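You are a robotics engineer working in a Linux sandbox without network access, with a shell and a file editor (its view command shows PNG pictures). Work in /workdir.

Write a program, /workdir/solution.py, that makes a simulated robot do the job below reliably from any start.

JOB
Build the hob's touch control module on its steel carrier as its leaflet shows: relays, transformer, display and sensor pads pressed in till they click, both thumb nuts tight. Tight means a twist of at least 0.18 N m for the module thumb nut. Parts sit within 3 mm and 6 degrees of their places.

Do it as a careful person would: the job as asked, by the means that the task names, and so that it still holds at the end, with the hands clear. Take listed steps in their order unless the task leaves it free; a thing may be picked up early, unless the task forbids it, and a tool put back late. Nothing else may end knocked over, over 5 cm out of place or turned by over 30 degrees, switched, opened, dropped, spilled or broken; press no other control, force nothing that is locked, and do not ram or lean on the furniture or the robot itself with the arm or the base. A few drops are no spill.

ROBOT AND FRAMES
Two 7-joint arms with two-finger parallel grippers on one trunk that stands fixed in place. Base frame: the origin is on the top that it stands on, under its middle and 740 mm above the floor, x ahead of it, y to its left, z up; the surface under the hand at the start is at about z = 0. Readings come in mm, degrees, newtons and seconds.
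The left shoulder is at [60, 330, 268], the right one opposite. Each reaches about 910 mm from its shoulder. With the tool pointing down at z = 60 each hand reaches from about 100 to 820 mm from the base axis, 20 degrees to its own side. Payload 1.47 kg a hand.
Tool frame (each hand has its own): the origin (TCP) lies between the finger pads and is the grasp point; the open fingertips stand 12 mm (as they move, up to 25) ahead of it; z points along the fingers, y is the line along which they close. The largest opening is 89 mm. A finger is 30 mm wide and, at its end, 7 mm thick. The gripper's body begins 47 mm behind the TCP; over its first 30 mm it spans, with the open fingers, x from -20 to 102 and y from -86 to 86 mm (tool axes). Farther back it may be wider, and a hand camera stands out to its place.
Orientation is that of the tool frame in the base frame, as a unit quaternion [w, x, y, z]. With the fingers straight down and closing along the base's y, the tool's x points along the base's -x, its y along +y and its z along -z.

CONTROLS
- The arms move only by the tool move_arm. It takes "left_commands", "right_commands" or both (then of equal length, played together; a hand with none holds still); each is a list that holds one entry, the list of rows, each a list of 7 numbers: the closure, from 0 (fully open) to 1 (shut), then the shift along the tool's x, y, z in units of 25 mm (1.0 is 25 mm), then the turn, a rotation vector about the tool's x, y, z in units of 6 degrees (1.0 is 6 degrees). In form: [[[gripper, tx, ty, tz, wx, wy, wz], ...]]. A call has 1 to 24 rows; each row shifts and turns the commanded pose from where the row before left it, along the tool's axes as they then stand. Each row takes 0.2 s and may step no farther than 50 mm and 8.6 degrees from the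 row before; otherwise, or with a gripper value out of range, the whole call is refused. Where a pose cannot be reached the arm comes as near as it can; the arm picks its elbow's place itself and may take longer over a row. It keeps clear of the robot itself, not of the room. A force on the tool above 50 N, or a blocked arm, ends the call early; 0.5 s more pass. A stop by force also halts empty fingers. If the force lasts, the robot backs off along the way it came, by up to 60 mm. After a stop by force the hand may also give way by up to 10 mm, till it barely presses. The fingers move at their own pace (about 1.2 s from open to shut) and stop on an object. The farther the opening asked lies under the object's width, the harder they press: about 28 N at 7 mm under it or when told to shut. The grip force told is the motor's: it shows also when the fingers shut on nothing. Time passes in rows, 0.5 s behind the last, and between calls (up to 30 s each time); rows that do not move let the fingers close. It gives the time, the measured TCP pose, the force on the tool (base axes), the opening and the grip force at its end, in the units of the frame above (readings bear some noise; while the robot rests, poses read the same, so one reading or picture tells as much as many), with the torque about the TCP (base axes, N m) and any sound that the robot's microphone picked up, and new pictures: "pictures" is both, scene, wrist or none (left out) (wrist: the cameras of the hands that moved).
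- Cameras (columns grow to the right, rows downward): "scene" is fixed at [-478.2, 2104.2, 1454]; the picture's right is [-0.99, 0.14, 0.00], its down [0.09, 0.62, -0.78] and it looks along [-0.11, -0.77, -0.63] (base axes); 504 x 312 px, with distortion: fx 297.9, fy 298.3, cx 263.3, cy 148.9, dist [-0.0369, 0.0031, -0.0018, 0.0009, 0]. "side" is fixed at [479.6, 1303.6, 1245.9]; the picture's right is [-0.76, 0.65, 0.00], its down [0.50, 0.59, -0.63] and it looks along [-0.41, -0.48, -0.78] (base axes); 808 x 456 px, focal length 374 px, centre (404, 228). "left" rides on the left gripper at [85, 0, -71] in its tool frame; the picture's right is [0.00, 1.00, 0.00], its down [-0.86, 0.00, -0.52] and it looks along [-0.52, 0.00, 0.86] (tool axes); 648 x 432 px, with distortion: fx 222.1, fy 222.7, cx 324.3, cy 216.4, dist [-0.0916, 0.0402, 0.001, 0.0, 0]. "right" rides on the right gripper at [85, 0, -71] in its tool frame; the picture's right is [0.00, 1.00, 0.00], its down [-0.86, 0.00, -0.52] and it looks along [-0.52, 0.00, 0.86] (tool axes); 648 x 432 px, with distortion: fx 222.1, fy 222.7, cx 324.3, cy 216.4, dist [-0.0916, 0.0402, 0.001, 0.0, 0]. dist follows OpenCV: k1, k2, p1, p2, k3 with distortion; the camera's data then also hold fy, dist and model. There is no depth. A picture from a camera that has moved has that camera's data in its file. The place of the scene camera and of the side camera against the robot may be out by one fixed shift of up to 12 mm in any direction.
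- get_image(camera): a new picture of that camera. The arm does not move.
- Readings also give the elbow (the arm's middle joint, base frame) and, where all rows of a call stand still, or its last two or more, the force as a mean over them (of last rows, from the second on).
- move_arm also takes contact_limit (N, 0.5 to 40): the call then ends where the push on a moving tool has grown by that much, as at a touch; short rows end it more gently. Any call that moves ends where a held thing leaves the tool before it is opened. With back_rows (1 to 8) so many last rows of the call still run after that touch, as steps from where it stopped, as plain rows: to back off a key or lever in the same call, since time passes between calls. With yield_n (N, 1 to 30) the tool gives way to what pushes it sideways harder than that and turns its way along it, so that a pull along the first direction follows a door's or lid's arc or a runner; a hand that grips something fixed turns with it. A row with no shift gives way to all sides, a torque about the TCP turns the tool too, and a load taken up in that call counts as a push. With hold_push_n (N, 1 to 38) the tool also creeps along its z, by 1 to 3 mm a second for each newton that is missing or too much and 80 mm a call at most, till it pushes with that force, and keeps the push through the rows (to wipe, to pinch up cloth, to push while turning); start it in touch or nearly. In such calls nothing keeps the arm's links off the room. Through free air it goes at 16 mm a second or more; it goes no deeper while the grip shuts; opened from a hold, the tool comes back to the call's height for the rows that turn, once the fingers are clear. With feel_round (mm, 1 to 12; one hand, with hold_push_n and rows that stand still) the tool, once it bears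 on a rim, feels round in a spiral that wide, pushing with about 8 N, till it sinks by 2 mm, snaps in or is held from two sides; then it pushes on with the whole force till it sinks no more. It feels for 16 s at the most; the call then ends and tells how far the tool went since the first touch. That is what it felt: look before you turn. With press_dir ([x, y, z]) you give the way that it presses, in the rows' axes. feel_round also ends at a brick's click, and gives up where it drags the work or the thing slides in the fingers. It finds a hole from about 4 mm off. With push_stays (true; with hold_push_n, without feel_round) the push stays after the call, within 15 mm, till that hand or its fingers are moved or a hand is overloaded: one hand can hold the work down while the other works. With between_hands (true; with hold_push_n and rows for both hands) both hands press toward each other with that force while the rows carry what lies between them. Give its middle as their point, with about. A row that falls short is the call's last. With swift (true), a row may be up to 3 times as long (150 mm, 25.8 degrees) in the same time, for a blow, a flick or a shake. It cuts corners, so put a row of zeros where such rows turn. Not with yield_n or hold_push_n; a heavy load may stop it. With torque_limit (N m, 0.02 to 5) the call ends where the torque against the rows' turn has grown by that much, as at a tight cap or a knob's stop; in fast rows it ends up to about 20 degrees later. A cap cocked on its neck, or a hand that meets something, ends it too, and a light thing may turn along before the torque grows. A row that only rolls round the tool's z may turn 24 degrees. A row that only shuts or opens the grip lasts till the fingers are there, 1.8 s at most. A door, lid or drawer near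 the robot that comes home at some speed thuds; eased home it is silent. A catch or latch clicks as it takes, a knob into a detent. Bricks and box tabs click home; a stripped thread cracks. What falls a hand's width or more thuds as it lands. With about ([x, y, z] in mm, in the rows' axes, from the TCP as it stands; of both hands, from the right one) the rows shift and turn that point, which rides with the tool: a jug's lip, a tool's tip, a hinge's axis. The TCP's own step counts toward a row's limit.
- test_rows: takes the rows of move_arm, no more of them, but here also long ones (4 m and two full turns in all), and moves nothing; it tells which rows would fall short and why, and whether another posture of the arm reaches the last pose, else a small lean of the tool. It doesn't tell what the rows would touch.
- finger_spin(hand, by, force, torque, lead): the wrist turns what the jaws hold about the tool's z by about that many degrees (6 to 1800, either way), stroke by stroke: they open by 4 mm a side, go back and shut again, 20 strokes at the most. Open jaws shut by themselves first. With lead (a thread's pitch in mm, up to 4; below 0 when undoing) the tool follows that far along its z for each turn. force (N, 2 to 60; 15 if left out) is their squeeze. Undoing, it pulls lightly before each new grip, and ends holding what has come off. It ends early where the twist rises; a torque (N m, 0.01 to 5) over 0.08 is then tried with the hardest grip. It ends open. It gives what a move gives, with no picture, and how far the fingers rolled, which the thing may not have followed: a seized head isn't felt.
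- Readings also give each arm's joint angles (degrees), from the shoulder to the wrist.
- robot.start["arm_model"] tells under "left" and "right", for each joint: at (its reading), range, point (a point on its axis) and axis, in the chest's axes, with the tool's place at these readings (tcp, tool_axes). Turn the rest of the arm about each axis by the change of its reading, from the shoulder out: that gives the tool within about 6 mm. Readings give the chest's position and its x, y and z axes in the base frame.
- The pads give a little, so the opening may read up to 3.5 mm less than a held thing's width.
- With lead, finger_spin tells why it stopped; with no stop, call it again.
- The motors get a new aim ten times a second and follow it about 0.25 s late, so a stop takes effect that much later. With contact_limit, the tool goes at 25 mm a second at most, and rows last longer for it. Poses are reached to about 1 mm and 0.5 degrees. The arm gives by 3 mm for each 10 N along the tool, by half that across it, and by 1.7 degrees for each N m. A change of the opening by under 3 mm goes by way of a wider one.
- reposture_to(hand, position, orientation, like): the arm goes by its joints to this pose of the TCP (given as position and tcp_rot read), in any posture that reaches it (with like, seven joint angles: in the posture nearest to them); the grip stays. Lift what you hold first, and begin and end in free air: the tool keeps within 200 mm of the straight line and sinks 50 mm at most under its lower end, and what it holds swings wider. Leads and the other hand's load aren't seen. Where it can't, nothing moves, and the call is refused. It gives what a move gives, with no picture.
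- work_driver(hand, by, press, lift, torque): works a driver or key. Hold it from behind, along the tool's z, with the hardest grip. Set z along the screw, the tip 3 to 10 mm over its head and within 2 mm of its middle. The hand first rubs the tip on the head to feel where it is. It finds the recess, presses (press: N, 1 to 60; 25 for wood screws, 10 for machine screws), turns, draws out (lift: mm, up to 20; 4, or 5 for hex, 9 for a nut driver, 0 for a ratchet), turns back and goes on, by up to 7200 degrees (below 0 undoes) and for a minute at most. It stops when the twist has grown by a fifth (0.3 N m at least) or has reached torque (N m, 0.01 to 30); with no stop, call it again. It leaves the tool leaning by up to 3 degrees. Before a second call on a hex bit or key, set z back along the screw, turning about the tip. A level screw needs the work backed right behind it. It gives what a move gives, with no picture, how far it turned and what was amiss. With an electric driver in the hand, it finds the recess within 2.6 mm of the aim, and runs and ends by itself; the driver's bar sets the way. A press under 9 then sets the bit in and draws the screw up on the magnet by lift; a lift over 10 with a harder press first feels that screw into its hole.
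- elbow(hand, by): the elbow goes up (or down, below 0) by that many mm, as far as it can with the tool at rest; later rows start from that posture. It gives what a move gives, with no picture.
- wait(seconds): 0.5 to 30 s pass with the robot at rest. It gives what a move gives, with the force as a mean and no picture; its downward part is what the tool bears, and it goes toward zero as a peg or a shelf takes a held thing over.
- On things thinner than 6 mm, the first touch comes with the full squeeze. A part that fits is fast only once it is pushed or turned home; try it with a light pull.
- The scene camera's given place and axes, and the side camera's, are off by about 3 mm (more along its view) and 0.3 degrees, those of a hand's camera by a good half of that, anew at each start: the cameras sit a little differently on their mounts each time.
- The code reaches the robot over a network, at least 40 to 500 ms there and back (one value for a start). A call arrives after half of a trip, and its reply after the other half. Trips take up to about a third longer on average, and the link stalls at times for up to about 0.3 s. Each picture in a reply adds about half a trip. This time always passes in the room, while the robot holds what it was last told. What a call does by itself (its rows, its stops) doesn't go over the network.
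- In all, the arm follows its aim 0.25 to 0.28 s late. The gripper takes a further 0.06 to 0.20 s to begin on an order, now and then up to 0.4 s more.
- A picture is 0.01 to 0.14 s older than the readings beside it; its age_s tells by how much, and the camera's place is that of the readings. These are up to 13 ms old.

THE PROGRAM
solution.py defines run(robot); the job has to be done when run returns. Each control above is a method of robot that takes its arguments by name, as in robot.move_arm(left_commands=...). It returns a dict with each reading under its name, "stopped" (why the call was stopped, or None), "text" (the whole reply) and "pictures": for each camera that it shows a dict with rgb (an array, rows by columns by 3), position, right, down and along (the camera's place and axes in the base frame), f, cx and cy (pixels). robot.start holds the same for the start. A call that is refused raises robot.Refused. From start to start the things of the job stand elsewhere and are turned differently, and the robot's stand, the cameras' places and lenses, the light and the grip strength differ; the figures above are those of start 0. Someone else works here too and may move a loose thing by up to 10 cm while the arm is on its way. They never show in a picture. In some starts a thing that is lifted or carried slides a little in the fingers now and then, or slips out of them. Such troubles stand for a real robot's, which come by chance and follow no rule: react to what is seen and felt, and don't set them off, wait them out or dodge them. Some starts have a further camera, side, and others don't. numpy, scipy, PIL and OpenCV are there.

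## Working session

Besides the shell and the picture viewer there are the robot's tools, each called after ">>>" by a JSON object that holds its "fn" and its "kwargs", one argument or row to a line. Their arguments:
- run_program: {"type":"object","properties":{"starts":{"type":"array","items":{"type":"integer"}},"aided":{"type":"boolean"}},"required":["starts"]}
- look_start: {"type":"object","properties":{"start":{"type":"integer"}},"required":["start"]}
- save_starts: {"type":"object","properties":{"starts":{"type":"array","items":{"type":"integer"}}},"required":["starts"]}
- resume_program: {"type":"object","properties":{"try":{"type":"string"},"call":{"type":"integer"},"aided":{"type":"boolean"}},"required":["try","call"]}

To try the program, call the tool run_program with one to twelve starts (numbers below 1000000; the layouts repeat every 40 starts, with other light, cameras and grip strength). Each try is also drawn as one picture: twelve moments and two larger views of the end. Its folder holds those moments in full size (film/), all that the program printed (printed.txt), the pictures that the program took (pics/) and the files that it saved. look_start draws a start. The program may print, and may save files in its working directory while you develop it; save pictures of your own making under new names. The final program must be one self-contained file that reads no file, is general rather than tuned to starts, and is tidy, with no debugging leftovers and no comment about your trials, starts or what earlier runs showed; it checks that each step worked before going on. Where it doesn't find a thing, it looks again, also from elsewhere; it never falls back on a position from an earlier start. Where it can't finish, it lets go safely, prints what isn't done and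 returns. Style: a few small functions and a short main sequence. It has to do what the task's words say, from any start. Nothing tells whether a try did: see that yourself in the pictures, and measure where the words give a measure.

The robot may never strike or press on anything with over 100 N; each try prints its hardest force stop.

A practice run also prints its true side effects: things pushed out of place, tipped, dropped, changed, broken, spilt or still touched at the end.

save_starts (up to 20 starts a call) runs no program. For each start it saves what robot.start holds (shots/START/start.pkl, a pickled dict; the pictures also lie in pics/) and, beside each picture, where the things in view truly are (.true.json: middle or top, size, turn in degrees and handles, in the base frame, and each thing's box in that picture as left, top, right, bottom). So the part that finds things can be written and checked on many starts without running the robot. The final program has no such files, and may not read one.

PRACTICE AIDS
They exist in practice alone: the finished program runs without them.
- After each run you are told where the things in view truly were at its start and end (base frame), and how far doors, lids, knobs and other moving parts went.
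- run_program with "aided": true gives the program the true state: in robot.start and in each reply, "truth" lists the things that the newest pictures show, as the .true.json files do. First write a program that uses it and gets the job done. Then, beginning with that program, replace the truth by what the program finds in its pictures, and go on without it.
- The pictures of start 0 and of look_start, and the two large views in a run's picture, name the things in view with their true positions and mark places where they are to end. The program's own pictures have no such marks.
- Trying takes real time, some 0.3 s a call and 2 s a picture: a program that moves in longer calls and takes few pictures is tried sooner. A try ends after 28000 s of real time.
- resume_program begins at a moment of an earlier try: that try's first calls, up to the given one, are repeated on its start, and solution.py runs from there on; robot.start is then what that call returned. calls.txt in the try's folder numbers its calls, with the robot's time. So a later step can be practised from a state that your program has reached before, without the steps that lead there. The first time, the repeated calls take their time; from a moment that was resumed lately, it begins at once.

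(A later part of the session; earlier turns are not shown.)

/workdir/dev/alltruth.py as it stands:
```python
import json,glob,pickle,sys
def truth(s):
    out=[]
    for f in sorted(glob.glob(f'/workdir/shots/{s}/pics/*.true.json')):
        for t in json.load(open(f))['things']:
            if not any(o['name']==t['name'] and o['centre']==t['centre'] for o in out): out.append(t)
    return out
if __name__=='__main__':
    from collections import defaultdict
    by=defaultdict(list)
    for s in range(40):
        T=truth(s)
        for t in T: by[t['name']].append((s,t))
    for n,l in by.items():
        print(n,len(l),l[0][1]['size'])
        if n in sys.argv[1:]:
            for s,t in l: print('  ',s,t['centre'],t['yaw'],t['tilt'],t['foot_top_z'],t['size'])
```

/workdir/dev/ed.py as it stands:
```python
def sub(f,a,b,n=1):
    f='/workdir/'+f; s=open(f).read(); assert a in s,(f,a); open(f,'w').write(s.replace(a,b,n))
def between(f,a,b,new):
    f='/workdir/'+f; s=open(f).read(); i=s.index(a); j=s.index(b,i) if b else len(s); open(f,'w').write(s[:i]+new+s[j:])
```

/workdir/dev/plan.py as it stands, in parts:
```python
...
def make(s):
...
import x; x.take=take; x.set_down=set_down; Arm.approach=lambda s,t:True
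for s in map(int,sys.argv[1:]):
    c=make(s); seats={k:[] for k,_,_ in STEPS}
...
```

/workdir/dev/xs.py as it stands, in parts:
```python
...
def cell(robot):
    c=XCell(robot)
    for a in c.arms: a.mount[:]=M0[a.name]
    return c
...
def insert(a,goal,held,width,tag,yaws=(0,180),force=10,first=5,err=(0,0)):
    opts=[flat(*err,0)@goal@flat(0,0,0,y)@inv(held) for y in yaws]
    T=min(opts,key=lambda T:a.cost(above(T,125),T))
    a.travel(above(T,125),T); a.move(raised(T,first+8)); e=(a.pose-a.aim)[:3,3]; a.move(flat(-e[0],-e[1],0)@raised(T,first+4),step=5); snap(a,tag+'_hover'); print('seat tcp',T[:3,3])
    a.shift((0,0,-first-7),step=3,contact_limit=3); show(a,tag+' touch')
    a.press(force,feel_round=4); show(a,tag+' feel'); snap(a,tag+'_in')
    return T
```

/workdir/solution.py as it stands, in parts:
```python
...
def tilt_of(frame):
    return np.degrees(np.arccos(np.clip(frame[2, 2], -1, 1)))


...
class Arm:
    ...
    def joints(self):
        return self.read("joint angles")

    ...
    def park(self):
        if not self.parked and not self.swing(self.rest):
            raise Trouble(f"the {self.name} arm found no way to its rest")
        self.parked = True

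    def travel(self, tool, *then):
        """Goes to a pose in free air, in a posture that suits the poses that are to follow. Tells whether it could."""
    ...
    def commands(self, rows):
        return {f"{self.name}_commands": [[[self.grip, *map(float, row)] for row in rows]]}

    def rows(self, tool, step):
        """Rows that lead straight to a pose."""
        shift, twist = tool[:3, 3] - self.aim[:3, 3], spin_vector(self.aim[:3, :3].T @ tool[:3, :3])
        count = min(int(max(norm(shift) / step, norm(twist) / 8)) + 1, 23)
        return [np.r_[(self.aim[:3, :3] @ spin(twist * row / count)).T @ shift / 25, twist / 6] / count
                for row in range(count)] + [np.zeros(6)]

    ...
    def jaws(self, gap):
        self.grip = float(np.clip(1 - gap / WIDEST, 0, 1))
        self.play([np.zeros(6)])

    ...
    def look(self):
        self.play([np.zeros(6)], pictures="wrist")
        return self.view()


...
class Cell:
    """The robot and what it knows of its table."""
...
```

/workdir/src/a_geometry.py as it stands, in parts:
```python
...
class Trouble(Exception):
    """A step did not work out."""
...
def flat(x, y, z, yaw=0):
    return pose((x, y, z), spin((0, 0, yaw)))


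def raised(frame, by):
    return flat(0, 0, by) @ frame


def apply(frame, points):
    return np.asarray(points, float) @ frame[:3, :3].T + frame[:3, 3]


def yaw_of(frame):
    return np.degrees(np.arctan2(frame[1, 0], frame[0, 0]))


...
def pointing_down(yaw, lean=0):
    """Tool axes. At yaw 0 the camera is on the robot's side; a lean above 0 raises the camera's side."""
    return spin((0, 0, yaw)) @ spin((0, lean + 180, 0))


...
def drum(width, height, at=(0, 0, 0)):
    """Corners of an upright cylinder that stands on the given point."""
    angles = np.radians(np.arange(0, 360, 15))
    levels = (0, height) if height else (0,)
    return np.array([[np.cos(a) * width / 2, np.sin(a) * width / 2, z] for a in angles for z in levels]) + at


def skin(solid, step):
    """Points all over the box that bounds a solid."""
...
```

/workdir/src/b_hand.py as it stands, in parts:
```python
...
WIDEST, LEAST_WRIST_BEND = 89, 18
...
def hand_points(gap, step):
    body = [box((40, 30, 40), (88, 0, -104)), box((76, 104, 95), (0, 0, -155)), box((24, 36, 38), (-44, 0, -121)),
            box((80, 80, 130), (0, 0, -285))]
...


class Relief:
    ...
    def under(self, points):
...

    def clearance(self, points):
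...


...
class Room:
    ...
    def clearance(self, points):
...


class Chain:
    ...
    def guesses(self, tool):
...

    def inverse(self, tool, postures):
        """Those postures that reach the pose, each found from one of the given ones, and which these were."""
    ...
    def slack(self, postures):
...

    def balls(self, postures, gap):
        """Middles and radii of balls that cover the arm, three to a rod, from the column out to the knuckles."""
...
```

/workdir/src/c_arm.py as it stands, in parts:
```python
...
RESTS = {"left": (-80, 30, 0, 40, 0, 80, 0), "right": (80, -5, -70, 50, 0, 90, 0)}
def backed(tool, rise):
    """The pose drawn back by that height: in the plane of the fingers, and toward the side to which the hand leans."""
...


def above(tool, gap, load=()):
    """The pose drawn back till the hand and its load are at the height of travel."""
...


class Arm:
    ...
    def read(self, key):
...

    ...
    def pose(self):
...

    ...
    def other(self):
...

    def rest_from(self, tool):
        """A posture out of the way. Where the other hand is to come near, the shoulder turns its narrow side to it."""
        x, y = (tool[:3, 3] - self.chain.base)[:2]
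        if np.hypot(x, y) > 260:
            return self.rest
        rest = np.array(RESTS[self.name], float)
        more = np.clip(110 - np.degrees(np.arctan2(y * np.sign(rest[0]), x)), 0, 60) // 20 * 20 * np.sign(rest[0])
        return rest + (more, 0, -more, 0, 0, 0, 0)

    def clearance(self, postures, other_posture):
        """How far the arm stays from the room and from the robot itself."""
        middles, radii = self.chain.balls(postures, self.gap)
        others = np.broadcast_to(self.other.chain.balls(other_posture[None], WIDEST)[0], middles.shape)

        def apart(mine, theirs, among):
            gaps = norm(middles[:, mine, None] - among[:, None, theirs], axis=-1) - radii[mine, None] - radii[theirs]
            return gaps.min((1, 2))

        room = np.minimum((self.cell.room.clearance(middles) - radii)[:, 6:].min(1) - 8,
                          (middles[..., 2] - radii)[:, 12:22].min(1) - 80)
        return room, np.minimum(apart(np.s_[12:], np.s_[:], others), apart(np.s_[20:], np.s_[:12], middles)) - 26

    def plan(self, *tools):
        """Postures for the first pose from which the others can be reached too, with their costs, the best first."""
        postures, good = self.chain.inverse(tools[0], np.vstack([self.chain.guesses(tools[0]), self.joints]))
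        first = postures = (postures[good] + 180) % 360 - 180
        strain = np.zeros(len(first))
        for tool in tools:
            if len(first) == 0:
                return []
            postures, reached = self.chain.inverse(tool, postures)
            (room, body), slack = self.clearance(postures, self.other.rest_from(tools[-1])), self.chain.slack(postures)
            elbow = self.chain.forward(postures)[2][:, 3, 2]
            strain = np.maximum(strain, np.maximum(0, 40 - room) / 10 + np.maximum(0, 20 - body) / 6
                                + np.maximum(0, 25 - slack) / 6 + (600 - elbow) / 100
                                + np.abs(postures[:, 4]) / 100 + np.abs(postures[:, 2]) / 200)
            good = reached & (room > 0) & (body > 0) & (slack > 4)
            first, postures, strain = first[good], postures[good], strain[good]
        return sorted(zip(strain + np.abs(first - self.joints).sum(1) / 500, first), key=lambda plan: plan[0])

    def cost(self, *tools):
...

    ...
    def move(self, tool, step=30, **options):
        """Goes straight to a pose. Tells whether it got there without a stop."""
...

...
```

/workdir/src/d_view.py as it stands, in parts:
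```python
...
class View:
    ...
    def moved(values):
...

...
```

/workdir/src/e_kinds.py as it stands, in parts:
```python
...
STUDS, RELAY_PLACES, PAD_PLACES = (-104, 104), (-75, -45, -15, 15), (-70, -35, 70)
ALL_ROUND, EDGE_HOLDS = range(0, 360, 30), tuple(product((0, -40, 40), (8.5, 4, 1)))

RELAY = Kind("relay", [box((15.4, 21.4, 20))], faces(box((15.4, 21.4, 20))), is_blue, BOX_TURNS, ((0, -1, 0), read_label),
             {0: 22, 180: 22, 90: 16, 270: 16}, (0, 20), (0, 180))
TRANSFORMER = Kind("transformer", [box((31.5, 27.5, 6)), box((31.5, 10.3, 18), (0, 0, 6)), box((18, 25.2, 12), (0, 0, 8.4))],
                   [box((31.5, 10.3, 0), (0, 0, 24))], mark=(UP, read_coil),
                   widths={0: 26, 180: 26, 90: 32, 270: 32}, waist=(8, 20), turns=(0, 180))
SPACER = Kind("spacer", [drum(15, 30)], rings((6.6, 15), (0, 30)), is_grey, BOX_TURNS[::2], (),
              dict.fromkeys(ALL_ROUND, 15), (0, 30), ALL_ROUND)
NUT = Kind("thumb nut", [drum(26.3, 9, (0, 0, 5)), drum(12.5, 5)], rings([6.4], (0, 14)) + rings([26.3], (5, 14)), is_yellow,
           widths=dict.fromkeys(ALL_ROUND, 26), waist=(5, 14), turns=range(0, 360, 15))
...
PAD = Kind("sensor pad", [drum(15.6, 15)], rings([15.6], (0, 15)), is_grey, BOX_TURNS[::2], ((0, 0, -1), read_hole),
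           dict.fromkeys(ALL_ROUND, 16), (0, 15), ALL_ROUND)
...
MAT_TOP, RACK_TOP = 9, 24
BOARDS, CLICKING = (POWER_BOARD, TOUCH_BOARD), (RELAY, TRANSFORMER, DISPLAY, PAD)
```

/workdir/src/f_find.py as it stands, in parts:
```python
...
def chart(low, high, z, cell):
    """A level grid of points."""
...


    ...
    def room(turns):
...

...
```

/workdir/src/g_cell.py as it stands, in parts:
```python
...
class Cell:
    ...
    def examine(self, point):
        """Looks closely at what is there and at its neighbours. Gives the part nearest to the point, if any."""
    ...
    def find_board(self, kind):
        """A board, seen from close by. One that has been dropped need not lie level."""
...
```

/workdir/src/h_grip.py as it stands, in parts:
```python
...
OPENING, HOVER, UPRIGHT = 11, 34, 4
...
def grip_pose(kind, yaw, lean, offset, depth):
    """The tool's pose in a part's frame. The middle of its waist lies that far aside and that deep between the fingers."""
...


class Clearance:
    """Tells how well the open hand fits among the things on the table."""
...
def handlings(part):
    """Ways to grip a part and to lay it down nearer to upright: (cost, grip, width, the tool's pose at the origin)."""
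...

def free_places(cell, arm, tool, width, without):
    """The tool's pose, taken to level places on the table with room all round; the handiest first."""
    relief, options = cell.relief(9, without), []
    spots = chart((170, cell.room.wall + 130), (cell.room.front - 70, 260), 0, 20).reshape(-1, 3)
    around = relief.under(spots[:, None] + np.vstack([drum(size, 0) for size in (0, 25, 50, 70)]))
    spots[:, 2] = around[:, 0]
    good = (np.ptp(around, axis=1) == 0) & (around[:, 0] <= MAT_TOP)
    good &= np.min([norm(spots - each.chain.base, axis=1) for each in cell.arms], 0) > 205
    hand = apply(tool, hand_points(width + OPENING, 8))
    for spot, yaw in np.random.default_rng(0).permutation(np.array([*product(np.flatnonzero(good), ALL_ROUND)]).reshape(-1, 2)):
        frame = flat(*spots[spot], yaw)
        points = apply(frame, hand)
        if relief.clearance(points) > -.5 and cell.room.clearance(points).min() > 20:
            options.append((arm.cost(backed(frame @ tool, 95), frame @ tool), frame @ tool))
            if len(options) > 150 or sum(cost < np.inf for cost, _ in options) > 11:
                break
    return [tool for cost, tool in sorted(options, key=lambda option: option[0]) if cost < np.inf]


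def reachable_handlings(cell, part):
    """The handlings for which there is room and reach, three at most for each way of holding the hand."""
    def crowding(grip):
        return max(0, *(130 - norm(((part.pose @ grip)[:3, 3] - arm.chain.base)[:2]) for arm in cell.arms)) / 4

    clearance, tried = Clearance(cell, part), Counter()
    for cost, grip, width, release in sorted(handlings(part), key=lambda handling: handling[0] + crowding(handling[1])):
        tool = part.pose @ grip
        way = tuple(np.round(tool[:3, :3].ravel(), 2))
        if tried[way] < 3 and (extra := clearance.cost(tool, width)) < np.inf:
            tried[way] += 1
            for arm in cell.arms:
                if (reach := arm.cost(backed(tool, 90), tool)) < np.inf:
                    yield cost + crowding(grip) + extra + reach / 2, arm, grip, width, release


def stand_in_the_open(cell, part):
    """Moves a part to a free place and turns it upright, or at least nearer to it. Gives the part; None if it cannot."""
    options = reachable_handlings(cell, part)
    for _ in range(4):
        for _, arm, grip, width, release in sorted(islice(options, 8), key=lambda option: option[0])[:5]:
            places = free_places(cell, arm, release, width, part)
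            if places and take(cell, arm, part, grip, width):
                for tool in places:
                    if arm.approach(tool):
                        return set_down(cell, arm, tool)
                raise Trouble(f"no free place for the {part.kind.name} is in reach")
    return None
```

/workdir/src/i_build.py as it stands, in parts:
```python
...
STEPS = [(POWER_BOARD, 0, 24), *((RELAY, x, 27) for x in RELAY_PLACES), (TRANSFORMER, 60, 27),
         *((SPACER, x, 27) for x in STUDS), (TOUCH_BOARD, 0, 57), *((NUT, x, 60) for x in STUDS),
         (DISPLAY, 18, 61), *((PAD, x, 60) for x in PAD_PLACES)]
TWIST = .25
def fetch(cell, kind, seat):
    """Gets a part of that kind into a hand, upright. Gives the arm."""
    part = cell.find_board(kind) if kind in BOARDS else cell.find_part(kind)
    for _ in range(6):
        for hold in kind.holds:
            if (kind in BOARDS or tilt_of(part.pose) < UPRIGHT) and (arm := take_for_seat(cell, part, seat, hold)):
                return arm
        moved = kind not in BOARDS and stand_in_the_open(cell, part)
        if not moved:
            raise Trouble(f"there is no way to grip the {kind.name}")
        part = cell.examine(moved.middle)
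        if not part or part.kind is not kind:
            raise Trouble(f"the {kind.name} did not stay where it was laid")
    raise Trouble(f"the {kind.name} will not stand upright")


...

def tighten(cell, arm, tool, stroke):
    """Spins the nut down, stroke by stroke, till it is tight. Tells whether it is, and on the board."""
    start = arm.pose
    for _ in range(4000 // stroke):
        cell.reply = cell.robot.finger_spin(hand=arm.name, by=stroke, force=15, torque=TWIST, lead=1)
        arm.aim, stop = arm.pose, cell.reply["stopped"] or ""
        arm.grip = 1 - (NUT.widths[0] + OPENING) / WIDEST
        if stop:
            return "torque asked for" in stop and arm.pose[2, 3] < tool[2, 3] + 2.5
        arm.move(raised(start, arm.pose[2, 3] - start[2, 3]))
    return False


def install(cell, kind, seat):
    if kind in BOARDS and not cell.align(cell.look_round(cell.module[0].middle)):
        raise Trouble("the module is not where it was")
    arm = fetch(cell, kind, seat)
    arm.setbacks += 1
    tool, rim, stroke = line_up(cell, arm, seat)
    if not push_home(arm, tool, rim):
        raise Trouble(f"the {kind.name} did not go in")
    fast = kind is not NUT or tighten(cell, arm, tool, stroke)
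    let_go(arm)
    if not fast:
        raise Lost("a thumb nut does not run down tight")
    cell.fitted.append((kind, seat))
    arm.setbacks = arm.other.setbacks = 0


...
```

```bash
cd /workdir/dev; cat > seats.py <<'E'
"""offline: which arm can serve each seat (best cost), for the given layouts"""
import sys; args=sys.argv[1:]; sys.argv=sys.argv[:1]; sys.path.insert(0,'/workdir/dev')
from plan import *
f=lambda k:'#' if k==np.inf else str(int(np.clip(k,0,9)))
for s in map(int,args):
    c=make(s); c.parts=[]; c.plates={}; out=[]; bad=[]
    for k,x_,z in STEPS:
        seat=flat(x_,0,z); r=''
        for a in c.arms:
            best=np.inf
            for hold in k.holds[:2]:
                for yaw,w in list(k.widths.items())[:1 if k.is_round else 4]:
                    c.reply[a.name+'_finger_gap']=w+OPENING; cl=Clearance(c,None); g=grip_pose(k,yaw,0,*hold)
                    for turn in list(k.turns)[::1+(k is NUT)]:
                        T=c.origin@seat@flat(0,0,0,turn)@g
                        if best>4 and cl.cost(T,w)<np.inf: best=min(best,a.cost(raised(T,60),T))
            r+=f(best)
        out.append(r)
        if r=='##': bad.append((k.name,(c.origin@seat)[:2,3].round().tolist()))
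        c.fitted.append((k,seat))
    print(f'{s:2d}',c.origin[:2,3].round(),round(yaw_of(c.origin)),*out,*bad,flush=True)
E
(python seats.py $(seq 0 2 38) > /tmp/s0.txt & python seats.py $(seq 1 2 39) > /tmp/s1.txt; wait); cat /tmp/s0.txt /tmp/s1.txt | sort -n
```

```text
 0 [366. 106.] 164 32 21 21 21 21 21 13 22 21 22 21 11 11 11 11
 1 [245. 217.] 10 #1 #1 #1 #1 41 31 #2 21 61 #2 11 41 #1 #1 21
 2 [293. -58.] -34 22 22 22 22 22 12 22 12 12 12 12 12 12 12 12
 3 [276. -60.] -91 33 32 32 22 22 22 32 13 22 21 13 12 22 22 12
 4 [ 179. -165.] -90 3# 33 34 38 4# ## 33 ## 4# 32 ## 4# 33 14 ## ('transformer', [179.0, -225.0]) ('spacer', [179.0, -269.0]) ('thumb nut', [179.0, -269.0]) ('sensor pad', [179.0, -235.0])
 5 [260. 139.] -107 32 32 31 32 32 22 32 32 21 32 22 21 31 31 21
 6 [279. 135.] -90 32 31 31 31 31 32 41 32 21 31 21 21 31 31 21
 7 [175. 130.] -91 42 #1 #2 72 32 33 #2 33 42 #3 22 31 #1 #1 22
 8 [279. 135.] -90 32 31 31 31 32 22 41 32 21 31 21 21 31 31 21
 9 [155. 200.] -180 #2 #1 #1 #1 #2 #4 31 #4 #1 31 #3 #2 61 #1 ## ('sensor pad', [85.0, 200.0])
10 [214. 151.] -142 42 31 31 41 42 32 31 42 31 31 31 31 31 31 31
11 [ 97. 152.] 18 #2 #4 #2 #2 #1 #1 85 #1 #1 45 #1 #1 92 #1 #1
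12 [279. 135.] -90 32 31 31 31 32 22 41 32 21 31 21 21 31 31 21
13 [279.  85.] -90 22 31 31 32 32 32 31 32 21 31 21 21 21 21 21
14 [245. 156.] 169 32 21 31 32 32 #2 21 #2 31 11 #1 31 11 21 #1
15 [304. 213.] 13 31 81 31 31 21 21 #1 22 21 #1 12 21 41 31 11
16 [295. -32.] 175 32 22 22 22 22 22 23 22 22 11 21 11 11 11 21
17 [367.  93.] 81 22 22 22 22 22 22 22 22 21 11 12 11 11 11 12
18 [276. 152.] -91 32 41 31 31 31 22 41 32 31 41 21 21 31 31 21
19 [328. 155.] -177 32 21 21 21 21 31 22 32 21 12 31 11 11 21 31
20 [276. 125.] -92 32 31 31 31 32 32 31 32 21 31 21 21 31 21 21
21 [191. 137.] 5 42 #2 #2 42 31 21 #3 21 41 81 11 30 71 41 20
22 [244.  80.] 13 32 32 32 22 22 22 43 22 22 22 11 11 22 12 11
23 [251. 108.] 3 32 32 22 22 21 21 32 21 21 31 11 10 31 21 10
24 [279.  35.] -90 32 22 32 32 32 22 32 22 22 21 12 22 21 21 12
25 [222. 179.] 169 72 31 31 31 #1 #1 21 #3 41 11 #3 61 21 31 #1
26 [279.  85.] -90 22 31 31 22 32 32 31 22 21 31 21 21 21 21 21
27 [214.  76.] -174 33 22 22 22 32 33 22 65 22 11 43 21 21 21 22
28 [225.  93.] -165 32 22 22 32 32 32 21 55 22 21 33 21 21 21 31
29 [153. 201.] 6 #3 ## ## #3 #1 #1 ## 41 #2 #3 41 #2 ## #3 81 ('relay', [78.0, 193.0]) ('relay', [108.0, 196.0]) ('spacer', [50.0, 190.0]) ('sensor pad', [83.0, 194.0])
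30 [269. 148.] -91 32 41 31 31 31 32 42 32 31 41 21 21 31 31 21
31 [138. 105.] -93 43 #3 #2 42 54 55 #3 55 42 #3 33 31 #3 71 ## ('sensor pad', [134.0, 35.0])
32 [221.  30.] -1 33 44 23 33 22 22 ## 22 22 34 11 11 22 11 11 ('spacer', [117.0, 32.0])
33 [355. 162.] -8 21 21 21 21 21 21 31 21 21 31 11 11 21 11 21
34 [248. 110.] 149 32 22 22 22 32 42 22 #2 22 11 #1 21 11 11 41
35 [ 303. -120.] 80 22 13 12 12 12 22 13 22 12 13 11 01 12 11 11
36 [282. 125.] 4 32 32 22 21 21 21 32 21 21 31 11 11 21 21 11
37 [194. 145.] -77 42 #3 #1 #1 32 32 #4 32 41 #3 21 31 #2 #1 21
38 [402. 105.] 92 22 22 21 21 21 21 12 22 21 11 12 11 11 11 11
39 [261. -76.] 177 22 22 22 22 22 22 12 23 22 11 12 11 11 11 12
```

```bash
cd /workdir; for r in 039_start3 039_start14 039_start25 039_start1 039_start10; do echo $r; grep -A14 "> tighten" runs/$r/log.txt | grep -E "tighten|finger_spin" | sed -E 's/ +/ /g' | cut -c1-150 | head -14; done
```

```text
039_start3
 592 1015.1 > tighten right [277.7 43.7 89.6 179.8 -0.7] 90
 607 1099.2 . finger_spin right {'by': 90} [278.1, 43.5, 92.7] F [0.4, -0.2, 0.3] T [-0.02, 0.0, -0.03] gap 37.3 ['fingers rolled: 90.0', 'strokes: 2'
 623 1186.3 . finger_spin right {'by': 90} [277.9, 43.0, 90.5] F [-0.9, 0.1, 0.2] T [0.0, -0.01, -0.01] gap 37.3 ['fingers rolled: 90.0', 'strokes: 2'
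 639 1273.1 . finger_spin right {'by': 90} [278.2, 43.7, 90.6] F [-0.2, 0.1, 0.2] T [0.01, 0.01, 0.01] gap 37.3 ['fingers rolled: 90.0', 'strokes: 2']
 641 1289.3 . finger_spin right {'by': 90} [278.1, 43.7, 90.3] F [0.0, -0.5, 0.4] T [-0.01, -0.01, 0.0] gap 37.3 ['fingers rolled: 11.0', 'strokes: 2'
 641 1289.3 < tighten True cpu 0.7
 681 1361.7 > tighten right [ 272. -163.4 89.7 179.7 -31.2] 90
 696 1444.4 . finger_spin right {'by': 90} [274.1, -163.2, 94.1] F [-0.3, -0.4, -0.7] T [-0.02, 0.0, 0.03] gap 37.1 ['fingers rolled: 90.0', 'strokes:
 712 1532.9 . finger_spin right {'by': 90} [274.3, -163.1, 92.8] F [0.6, 0.5, -0.1] T [0.01, -0.01, 0.01] gap 37.1 ['fingers rolled: 90.0', 'strokes: 
 728 1619.3 . finger_spin right {'by': 90} [273.4, -162.4, 92.4] F [-0.1, 0.1, 0.3] T [0.01, 0.0, -0.03] gap 37.1 ['fingers rolled: 90.0', 'strokes: 2
 730 1636.3 . finger_spin right {'by': 90} [273.5, -164.3, 91.5] F [0.1, -0.3, 0.8] T [0.04, 0.0, 0.0] gap 37.1 ['fingers rolled: 21.0', 'strokes: 2',
 730 1636.3 < tighten True cpu 0.3
039_start14
 683 1357.0 > tighten left [ 348. 136.6 88.5 179.7 -100.9] 90
 698 1445.4 . finger_spin left {'by': 90} [346.7, 137.1, 91.8] F [-0.4, 0.2, 0.9] T [-0.03, 0.02, 0.0] gap 37.3 ['fingers rolled: 90.0', 'strokes: 2']
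 714 1537.2 . finger_spin left {'by': 90} [347.3, 137.1, 88.9] F [0.6, 0.1, 0.3] T [0.02, 0.0, -0.02] gap 37.1 ['fingers rolled: 90.0', 'strokes: 2']
 730 1630.4 . finger_spin left {'by': 90} [347.0, 137.0, 88.4] F [-0.1, 0.4, -0.5] T [0.03, 0.0, -0.02] gap 36.6 ['fingers rolled: 90.0', 'strokes: 2'
 732 1646.6 . finger_spin left {'by': 90} [347.2, 136.7, 88.9] F [-0.4, 0.5, -0.3] T [0.01, 0.02, 0.01] gap 37.2 ['fingers rolled: 11.0', 'strokes: 2'
 732 1646.6 < tighten True cpu 0.4
 779 1745.2 > tighten right [143.6 174.6 88. 179.6 19.5] 90
 794 1834.4 . finger_spin right {'by': 90} [142.7, 174.7, 92.0] F [-0.7, 0.4, 0.2] T [-0.05, -0.01, 0.0] gap 37.1 ['fingers rolled: 90.0', 'strokes: 2
 810 1926.4 . finger_spin right {'by': 90} [142.9, 175.0, 91.0] F [-0.1, 0.6, 0.2] T [-0.02, 0.0, -0.02] gap 36.5 ['fingers rolled: 90.0', 'strokes: 2
 826 2019.6 . finger_spin right {'by': 90} [142.3, 174.8, 90.6] F [0.5, -0.3, -1.1] T [-0.01, -0.02, -0.02] gap 37.6 ['fingers rolled: 90.0', 'strokes
 828 2035.9 . finger_spin right {'by': 90} [143.7, 174.9, 90.0] F [-0.1, -0.7, 0.0] T [0.0, 0.03, 0.03] gap 37.6 ['fingers rolled: 11.0', 'strokes: 2'
 828 2035.9 < tighten True cpu 0.3
039_start25
 700 1237.5 > tighten left [323.5 158.3 90.5 180. -11.4] 90
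 715 1321.6 . finger_spin left {'by': 90} [323.8, 159.0, 94.9] F [0.3, -0.3, -0.5] T [-0.02, 0.0, -0.02] gap 37.2 ['fingers rolled: 90.0', 'strokes: 2
 731 1409.1 . finger_spin left {'by': 90} [323.6, 158.7, 92.5] F [0.2, 0.1, 0.3] T [-0.03, 0.0, 0.01] gap 37.2 ['fingers rolled: 90.0', 'strokes: 2']
 747 1497.1 . finger_spin left {'by': 90} [323.9, 158.8, 91.7] F [0.1, 0.1, -0.7] T [-0.04, -0.02, -0.01] gap 37.2 ['fingers rolled: 90.0', 'strokes: 
 749 1513.7 . finger_spin left {'by': 90} [323.5, 159.1, 92.6] F [-0.6, 0.5, -0.2] T [-0.02, -0.01, -0.02] gap 37.2 ['fingers rolled: 21.0', 'strokes:
 749 1513.7 < tighten True cpu 0.4
 932 1845.1 > tighten right [120.1 199.1 90.1 179.8 48.5] 90
 947 1929.2 . finger_spin right {'by': 90} [119.8, 200.0, 94.5] F [0.3, -0.4, -0.5] T [-0.02, -0.02, 0.01] gap 37.3 ['fingers rolled: 90.0', 'strokes:
 963 2017.4 . finger_spin right {'by': 90} [119.8, 199.8, 92.3] F [-0.3, 0.0, -0.5] T [0.0, -0.05, 0.0] gap 37.3 ['fingers rolled: 90.0', 'strokes: 2'
 979 2105.5 . finger_spin right {'by': 90} [120.0, 199.6, 91.1] F [-0.1, 0.5, -0.7] T [-0.04, -0.01, -0.05] gap 37.3 ['fingers rolled: 90.0', 'strokes
 981 2121.3 . finger_spin right {'by': 90} [119.4, 199.6, 90.9] F [-0.5, -0.9, 0.1] T [-0.04, 0.01, -0.02] gap 37.3 ['fingers rolled: 11.0', 'strokes:
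 981 2121.3 < tighten True cpu 0.3
039_start1
 694 1521.2 > tighten right [143. 198.6 91.4 180. 54.7] 90
 709 1610.8 . finger_spin right {'by': 90} [141.5, 200.0, 96.7] F [0.1, 0.1, -0.4] T [0.01, 0.0, -0.01] gap 38.8 ['fingers rolled: 90.0', 'strokes: 2'
 725 1705.5 . finger_spin right {'by': 90} [142.4, 199.1, 93.8] F [-0.6, 0.2, -0.5] T [-0.03, 0.0, 0.01] gap 37.6 ['fingers rolled: 90.0', 'strokes: 2
 741 1808.2 . finger_spin right {'by': 90} [143.4, 199.1, 92.7] F [0.0, -0.1, 0.3] T [-0.01, 0.0, 0.0] gap 37.2 ['fingers rolled: 78.0', 'strokes: 3',
 741 1808.2 < tighten True cpu 0.3
 779 1889.3 > tighten right [349. 232.6 92.2 179.5 114.4] 90
 780 1897.0 . finger_spin right {'by': 90} [345.9, 232.5, 98.6] F [0.4, -0.3, -0.5] T [-0.01, 0.01, -0.01] gap 37.2 ['fingers rolled: 90.0', 'strokes:
 796 1991.2 . finger_spin right {'by': 90} [345.7, 234.0, 98.5] F [-0.1, 0.9, -0.1] T [-0.06, -0.01, 0.01] gap 37.2 ['fingers rolled: 90.0', 'strokes:
 810 2067.4 . finger_spin right {'by': 90} [348.5, 233.0, 100.6] F [-0.4, -2.3, 1.2] T [-0.03, 0.02, 0.0] gap 0.0 ['fingers rolled: 0.0', 'strokes: 0'
 810 2067.4 < tighten False cpu 0.2
039_start10
 749 1263.6 > tighten left [295.6 216.1 90.9 179.8 -66.7] 90
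 764 1347.5 . finger_spin left {'by': 90} [294.8, 215.6, 98.6] F [0.4, -0.7, 0.0] T [-0.01, 0.01, 0.03] gap 37.4 ['fingers rolled: 90.0', 'strokes: 2'
 776 1407.3 . finger_spin left {'by': 90} [295.4, 214.8, 101.3] F [0.4, 0.3, 0.7] T [0.0, -0.02, 0.02] gap 0.0 ['fingers rolled: 0.0', 'strokes: 0', '
 776 1407.3 < tighten False cpu 0.2
```

```bash
cd /workdir/dev; cat > why.py <<'E'
import sys; sys.argv=sys.argv[:1]; sys.path.insert(0,'/workdir/dev')
from plan import *
def why(s,k,x_,z,ai,upto):
    c=make(s); c.parts=[]; c.plates={}; c.fitted+=[(kk,flat(xx,0,zz)) for kk,xx,zz in STEPS[:upto]]; a=c.arms[ai]; seat=flat(x_,0,z); best=[]
    for yaw,w in list(k.widths.items())[:1 if k.is_round else 4]:
        c.reply[a.name+'_finger_gap']=w+OPENING; cl=Clearance(c,None); g=grip_pose(k,yaw,0,*k.holds[0])
        for turn in k.turns:
            T=c.origin@seat@flat(0,0,0,turn)@g
            if cl.cost(T,w)==np.inf: continue
            P,good=a.chain.inverse(T,a.chain.guesses(T)); P=(P[good]+180)%360-180; P=P[a.chain.slack(P)>4]
            if not len(P): continue
            rest=a.other.rest_from(T); room,body=a.clearance(P,rest); i=np.argmax(np.minimum(room,body))
            m,r=a.chain.balls(P[i:i+1],a.gap); o=a.other.chain.balls(rest[None],WIDEST)[0][0]; m=m[0]
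            G=norm(m[12:,None]-o,axis=-1)-r[12:,None]-r; ii=np.unravel_index(G.argmin(),G.shape)
            R=(c.room.clearance(m)-r)[6:]
            best.append((min(room[i],body[i]),f"yaw {yaw_of(T):.0f} room {room[i]:.0f} (ball {R.argmin()+6}) body {body[i]:.0f} (mine {ii[0]+12} theirs {ii[1]} {G.min()-26:.0f}) rest {rest[0]:.0f} P {P[i].round()}"))
    print(s,k.name,(c.origin@seat)[:2,3].round(),a.name,len(best))
    for b in sorted(best)[::-1][:2]: print('    ',b[1])
if __name__=='__main__':
    why(4,TRANSFORMER,60,27,0,5); why(4,SPACER,104,27,0,7); why(4,NUT,104,60,0,10); why(4,PAD,70,60,0,14); why(9,PAD,70,60,1,14)
    why(29,RELAY,-75,27,1,1); why(29,RELAY,-45,27,1,2); why(29,SPACER,-104,27,1,6); why(29,PAD,-70,60,1,12); why(31,PAD,70,60,1,14); why(31,PAD,70,60,0,14); why(32,SPACER,-104,27,1,6); why(32,SPACER,-104,27,0,6)
E
python why.py
```

```text
4 transformer [ 179. -225.] left 8
     yaw 0 room 95 (ball 16) body -24 (mine 24 theirs 3 -24) rest 140 P [ 48.  36.  34. 103. -25.  49.  94.]
     yaw -0 room 95 (ball 16) body -24 (mine 24 theirs 3 -24) rest 140 P [ 48.  36.  34. 103. -25.  49.  94.]
4 spacer [ 179. -269.] left 10
     yaw -90 room 164 (ball 8) body -42 (mine 24 theirs 3 -42) rest 140 P [-145.  -59. -117.   88.  -55.   68.   19.]
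     yaw -60 room 72 (ball 16) body -42 (mine 24 theirs 3 -42) rest 140 P [ 59.  41.  25.  91. -21.  53.  31.]
4 thumb nut [ 179. -269.] left 17
     yaw -45 room 107 (ball 16) body -40 (mine 24 theirs 3 -40) rest 140 P [ 47.  43.  41.  89. -32.  60.  52.]
     yaw -75 room 125 (ball 16) body -40 (mine 24 theirs 3 -40) rest 140 P [ 43.  46.  48.  89. -38.  62.  25.]
4 sensor pad [ 179. -235.] left 2
     yaw -90 room 108 (ball 17) body -27 (mine 24 theirs 3 -27) rest 140 P [ 43.  37.  42.  99. -30.  55.   7.]
     yaw 90 room 141 (ball 27) body -27 (mine 24 theirs 3 -27) rest 140 P [  25.   61.   75.   96.  -62.   74. -157.]
9 sensor pad [ 85. 200.] right 2
     yaw 0 room 94 (ball 18) body -3 (mine 32 theirs 1 -3) rest -100 P [ 50.  28.  41. 112. -24.  49. 104.]
     yaw 180 room 27 (ball 6) body -3 (mine 30 theirs 1 -3) rest -100 P [-147.  -41. -117.  110.  -44.   57.  -64.]
29 relay [ 78. 193.] right 4
     yaw 6 room 89 (ball 30) body -6 (mine 32 theirs 1 -6) rest -100 P [ 45.  33.  46. 114. -33.  47. 104.]
     yaw 6 room 89 (ball 30) body -6 (mine 32 theirs 1 -6) rest -100 P [ 45.  33.  46. 114. -33.  47. 104.]
29 relay [108. 196.] right 4
     yaw 6 room 96 (ball 30) body -1 (mine 32 theirs 1 -1) rest -100 P [ 45.  33.  43. 113. -31.  46. 100.]
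     yaw 6 room 96 (ball 30) body -1 (mine 32 theirs 1 -1) rest -100 P [ 45.  33.  43. 113. -31.  46. 100.]
29 spacer [ 50. 190.] right 2
     yaw 6 room 74 (ball 21) body -1 (mine 32 theirs 1 -1) rest -80 P [ 48.  32.  47. 115. -32.  47. 107.]
     yaw -174 room 31 (ball 6) body -1 (mine 30 theirs 1 -1) rest -80 P [-143.  -41. -120.  113.  -45.   53.  -65.]
29 sensor pad [ 83. 194.] right 2
     yaw -174 room 26 (ball 6) body 2 (mine 30 theirs 1 2) rest -100 P [-149.  -40. -116.  112.  -44.   57.  -69.]
     yaw 6 room 92 (ball 21) body 2 (mine 32 theirs 1 2) rest -100 P [ 47.  28.  44. 114. -25.  48.  99.]
31 sensor pad [134.  35.] right 0
31 sensor pad [134.  35.] left 0
32 spacer [117.  32.] right 2
     yaw -1 room -1 (ball 30) body 118 (mine 24 theirs 3 161) rest -80 P [156.  -5. -76. 150.  -9.  32.  89.]
     yaw 179 room -1 (ball 32) body 115 (mine 24 theirs 3 161) rest -80 P [164. -12. -86. 149. -22.  34. -82.]
32 spacer [117.  32.] left 2
     yaw -1 room -1 (ball 30) body 44 (mine 30 theirs 1 224) rest 80 P [128. -20. -54. 161. -29.  34.  99.]
     yaw 179 room -1 (ball 32) body 17 (mine 32 theirs 1 224) rest 80 P [145. -34. -73. 159. -49.  44. -66.]
```

```bash
cd /workdir/dev; cat build.py; tail -40 ../solution.py; cat ed.py
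```

```text
"""python dev/build.py [dev]: writes solution.py from src (with dev: plus logging hooks)"""
import glob,sys
src='\n\n\n'.join(open(f).read().strip('\n') for f in sorted(glob.glob('/workdir/src/[a-z]_*.py')))+'\n'
if 'dev' in sys.argv: src+='\n\n'+open('/workdir/dev/hooks.py').read()
open('/workdir/solution.py','w').write(src); print(len(src.split('\n')),'lines')
            print(f"Trying again: {trouble}.")
    raise Lost(f"the {kind.name} could not be fitted")


def run(robot):
    cell = Cell(robot)
    try:
        for kind, x, z in STEPS:
            install_with_care(cell, kind, flat(x, 0, z))
    except Lost as reason:
        print(f"Giving up: {reason}. Not fitted:", ", ".join(kind.name for kind, _, _ in STEPS[len(cell.fitted) - 1:]))
    with suppress(Trouble, robot.Refused):
        clear_hands(cell)
        for arm in cell.arms:
            arm.park()

import pickle
np.set_printoptions(precision=0, suppress=True, linewidth=200)
def run(robot):
    d=pickle.load(open('/workdir/runs/039_start37/state1.pk','rb')); robot.start.update(d['start'])
    class C: pass
    c=C(); c.robot=robot; c.reply=robot.start; c.arms=[Arm(c,n) for n in ('left','right')]; c.room=Room(*d['room'])
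    L,R=c.arms; R.grip=1; print(L.joints,R.joints,R.gap)
    def go(a,q):
        try: a.reposture(np.array(q,float)); return 'ok'
        except robot.Refused as e: return str(e)[:90]
    def at(q,shift):
        q=np.array(q,float); T=pose(*(v[0] for v in R.chain.forward(q[None])[:2])); return R.chain.inverse(pose(shift)@T,q[None])[0][0]
    q=[89,23,-13,104,6,54,150]
    def row(q):
        T=pose(*(v[0] for v in R.chain.forward(q[None])[:2])); return robot.test_rows(**R.commands(R.rows(T,20)))['text'][:130]
    for left in (L.rest,[-20,30,-60,40,0,80,0],[-130,30,50,40,0,80,0]):
        print('left',left,go(L,left))
        print(' stage',go(R,at(q,(40,-80,0))), R.joints, row(np.array(q,float)))
        for dy in (-60,-40,-30,-20,-10,0,10,20,30):
            t=at(q,(0,dy,0)); r=go(R,t); print('  ',dy,r,np.ravel(R.clearance(t[None],L.joints)))
            if r!='ok': break
        go(R,at(q,(40,-80,0)))
    go(L,L.rest); go(R,at([60,20,20,104,0,54,0],(90,-60,100))); R.jaws(89); R.look()
    robot.get_image(camera='side')
def sub(f,a,b,n=1):
    f='/workdir/'+f; s=open(f).read(); assert a in s,(f,a); open(f,'w').write(s.replace(a,b,n))
def between(f,a,b,new):
    f='/workdir/'+f; s=open(f).read(); i=s.index(a); j=s.index(b,i) if b else len(s); open(f,'w').write(s[:i]+new+s[j:])
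```

```bash
cd /workdir; cp -r src backup/src_ctx6; cd dev; cat > /tmp/e1.py <<'E'
from ed import *
between('src/c_arm.py','    def rest_from(self, tool):','    def clearance(self, postures, other_posture):','''    def rest_from(self, tool):
        """A posture out of the way, with the shoulder turned so that it leaves room for the other wrist at that pose."""
        rests = np.vstack([self.rest, RESTS[self.name] + np.outer((0, 15, 30, 45, 60), (-1, 0, 1, 0, 0, 0, 0))])
        middles, radii = self.chain.balls(rests, WIDEST)
        gaps = (norm(middles - apply(tool, (0, 0, -220)), axis=-1) - radii).min(1)
        return rests[np.argmax(np.minimum(gaps, 130))]

''')
sub('src/c_arm.py','''        strain = np.zeros(len(first))
''','''        strain, rest = np.zeros(len(first)), self.other.rest_from(tools[-1])
''')
sub('src/c_arm.py','self.clearance(postures, self.other.rest_from(tools[-1]))','self.clearance(postures, rest)')
sub('src/e_kinds.py','(8.5, 4, 1)','(8.5, 3.4)')
between('src/h_grip.py','def free_places(','def reachable_handlings','''def level_handlings(board):
    """Ways to grip a board somewhere along its edges and to lay it down level, as those above."""
    for (yaw, width), offset in product(board.kind.widths.items(), range(-100, 101, 20)):
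        grip = grip_pose(board.kind, yaw, 0, offset, 3.4)
        yield abs(offset) / 15, grip, width, flat(0, 0, 0, -yaw) @ grip


def free_places(cell, arm, part, grip, width, tool):
    """The tool's pose, taken to level places on the table with room all round; first those that suit both arms."""
    relief, wide, options = cell.relief(9, part), cell.relief(25, part), []
    spots = chart((170, cell.room.wall + 130), (cell.room.front - 70, 260), 0, 20).reshape(-1, 3)
    around = relief.under(spots[:, None] + np.vstack([drum(size, 0) for size in (0, 25, 50, 70)]))
    spots[:, 2] = around[:, 0]
    good = (np.ptp(around, axis=1) == 0) & (around[:, 0] <= MAT_TOP)
    good &= np.min([norm(spots - each.chain.base, axis=1) for each in cell.arms], 0) > 205
    footprint = apply(tool @ inv(grip), skin(part.kind.corners, 15)) * (1, 1, 0)
    whole = np.vstack([footprint, apply(tool, hand_points(width + OPENING, 8))])
    for spot, yaw in np.random.default_rng(0).permutation(np.array([*product(np.flatnonzero(good), ALL_ROUND)]).reshape(-1, 2)):
        frame = flat(*spots[spot], yaw)
        points = apply(frame, whole)
        if min(relief.clearance(points), wide.clearance(apply(frame, footprint))) > -.5 and cell.room.clearance(points).min() > 20:
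            if (cost := arm.cost(backed(frame @ tool, 95), frame @ tool)) < np.inf:
                cost += min(9, *(arm.other.cost(frame @ pose((0, 0, 25), pointing_down(turn))) for turn in (0, 180))) / 2
            options.append((cost, frame @ tool))
            if len(options) > 150 or sum(cost < np.inf for cost, _ in options) > 11:
                break
    return [tool for cost, tool in sorted(options, key=lambda option: option[0]) if cost < np.inf]


''')
sub('src/h_grip.py','''    clearance, tried = Clearance(cell, part), Counter()
    for cost, grip, width, release in sorted(handlings(part), key=lambda handling: handling[0] + crowding(handling[1])):
        tool = part.pose @ grip
        way = tuple(np.round(tool[:3, :3].ravel(), 2))
''','''    clearance, tried = Clearance(cell, part), Counter()
    every = level_handlings(part) if part.kind in BOARDS else handlings(part)
    for cost, grip, width, release in sorted(every, key=lambda handling: handling[0] + crowding(handling[1])):
        tool = part.pose @ grip
        way = *np.round(tool[:3, :3].ravel(), 2), round(norm(grip[:2, 3]) / 70)
''')
sub('src/h_grip.py','free_places(cell, arm, release, width, part)','free_places(cell, arm, part, grip, width, release)')
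sub('src/i_build.py','''        moved = kind not in BOARDS and stand_in_the_open(cell, part)
        if not moved:
            raise Trouble(f"there is no way to grip the {kind.name}")
        part = cell.examine(moved.middle)
''','''        if not (moved := stand_in_the_open(cell, part)):
            raise Trouble(f"there is no way to grip the {kind.name}")
        part = cell.find_board(kind) if kind in BOARDS else cell.examine(moved.middle)
''')
between('src/i_build.py','def tighten(','def install(','''def tighten(cell, arm, seat, stroke):
    """Spins the nut, stroke by stroke, till it is tight. Tells whether it is, and has run down its thread before."""
    start = raised(arm.pose, (cell.origin @ seat @ grip_pose(NUT, 0, 0, 0, 3))[2, 3] - arm.pose[2, 3])
    for turned in range(0, 4000, stroke):
        cell.reply = cell.robot.finger_spin(hand=arm.name, by=stroke, force=15, torque=TWIST, lead=1)
        arm.aim, arm.grip = arm.pose, 1 - (NUT.widths[0] + OPENING) / WIDEST
        if stop := cell.reply["stopped"]:
            return "torque asked for" in stop and turned > 1400
        arm.move(start)
    return False


''')
sub('src/i_build.py','tighten(cell, arm, tool, stroke)\n    let_go','tighten(cell, arm, seat, stroke)\n    let_go')
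E
python - <<'E'
exec(open('/tmp/e1.py').read())
E
sed -i 's/^for s in map(int,sys.argv\[1:\]):/for s in map(int,sys.argv[1:]):/' plan.py; python why.py
```

```text
4 transformer [ 179. -225.] left 8
     yaw 0 room 95 (ball 16) body 25 (mine 30 theirs 1 25) rest 50 P [ 48.  36.  34. 103. -25.  49.  94.]
     yaw -0 room 95 (ball 16) body 25 (mine 30 theirs 1 25) rest 50 P [ 48.  36.  34. 103. -25.  49.  94.]
4 spacer [ 179. -269.] left 10
     yaw 30 room 75 (ball 16) body 8 (mine 24 theirs 4 8) rest 35 P [ 58.  41.  26.  91. -21.  53. 122.]
     yaw 0 room 157 (ball 16) body 8 (mine 30 theirs 1 8) rest 35 P [ 38.  55.  57.  89. -49.  64. 106.]
4 thumb nut [ 179. -269.] left 17
     yaw 0 room 154 (ball 16) body 10 (mine 26 theirs 2 10) rest 35 P [ 38.  52.  58.  88. -47.  67. 105.]
     yaw 15 room 83 (ball 16) body 10 (mine 26 theirs 2 10) rest 35 P [ 54.  40.  32.  90. -24.  57. 108.]
4 sensor pad [ 179. -235.] left 2
     yaw -90 room 108 (ball 17) body 22 (mine 30 theirs 1 22) rest 35 P [ 43.  37.  42.  99. -30.  55.   7.]
     yaw 90 room 141 (ball 27) body 22 (mine 32 theirs 1 22) rest 35 P [  25.   61.   75.   96.  -62.   74. -157.]
9 sensor pad [ 85. 200.] right 2
     yaw 0 room 94 (ball 18) body -3 (mine 32 theirs 1 -3) rest -95 P [ 50.  28.  41. 112. -24.  49. 104.]
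     yaw 180 room 27 (ball 6) body -3 (mine 30 theirs 1 -3) rest -95 P [-147.  -41. -117.  110.  -44.   57.  -64.]
29 relay [ 78. 193.] right 4
     yaw 6 room 89 (ball 30) body -6 (mine 32 theirs 1 -6) rest -95 P [ 45.  33.  46. 114. -33.  47. 104.]
     yaw 6 room 89 (ball 30) body -6 (mine 32 theirs 1 -6) rest -95 P [ 45.  33.  46. 114. -33.  47. 104.]
29 relay [108. 196.] right 4
     yaw 6 room 96 (ball 30) body -1 (mine 32 theirs 1 -1) rest -110 P [ 45.  33.  43. 113. -31.  46. 100.]
     yaw 6 room 96 (ball 30) body -1 (mine 32 theirs 1 -1) rest -110 P [ 45.  33.  43. 113. -31.  46. 100.]
29 spacer [ 50. 190.] right 2
     yaw 6 room 74 (ball 21) body -1 (mine 32 theirs 1 -1) rest -80 P [ 48.  32.  47. 115. -32.  47. 107.]
     yaw -174 room 31 (ball 6) body -1 (mine 30 theirs 1 -1) rest -80 P [-143.  -41. -120.  113.  -45.   53.  -65.]
29 sensor pad [ 83. 194.] right 2
     yaw -174 room 26 (ball 6) body 2 (mine 30 theirs 1 2) rest -95 P [-149.  -40. -116.  112.  -44.   57.  -69.]
     yaw 6 room 92 (ball 21) body 2 (mine 32 theirs 1 2) rest -95 P [ 47.  28.  44. 114. -25.  48.  99.]
31 sensor pad [134.  35.] right 0
31 sensor pad [134.  35.] left 0
32 spacer [117.  32.] right 2
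     yaw -1 room -1 (ball 30) body 118 (mine 24 theirs 3 161) rest -80 P [156.  -5. -76. 150.  -9.  32.  89.]
     yaw 179 room -1 (ball 32) body 115 (mine 24 theirs 3 161) rest -80 P [164. -12. -86. 149. -22.  34. -82.]
32 spacer [117.  32.] left 2
     yaw -1 room -1 (ball 30) body 44 (mine 30 theirs 1 224) rest 80 P [128. -20. -54. 161. -29.  34.  99.]
     yaw 179 room -1 (ball 32) body 17 (mine 32 theirs 1 224) rest 80 P [145. -34. -73. 159. -49.  44. -66.]
```

```bash
cd /workdir; python dev/build.py; cat >> solution.py <<'E'

np.set_printoptions(precision=1, suppress=True, linewidth=200)
def run(robot):
    c=Cell(robot); L,R=c.arms
    for x,z,gap,yaw in ((78,110,33,6),(78,110,22,6),(50,110,26,6),(78,110,33,20),(78,110,33,-10),(108,110,33,6)):
        R.jaws(gap)
        T=pose((x,165,z),pointing_down(yaw)); E=pose((x,193,z),pointing_down(yaw))
        L.park(L.rest_from(E)); ok=R.travel(T,raised(T,10))
        far=pose((x,165+66,z),pointing_down(yaw))
        t=robot.test_rows(**R.commands(R.rows(far,3)))['text']
        print(x,z,gap,yaw,ok,L.joints[0],R.joints,'\n   ',t[:260].replace('\n',' '))
        for y in (185,193,199,205,211,217):
            R.move(pose((x,y,z),pointing_down(yaw)),10)
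            print('    ',y,R.pose[:3,3],round(180-tilt_of(R.pose),1),np.ravel(R.clearance(R.joints[None],L.joints)),R.read('wrist_force'),c.reply['stopped'])
            if R.pose[1,3]<y-3 or c.reply['stopped']: break
        R.aim=R.pose; R.move(T)
    R.look()
E
```

```text
1503 lines
```

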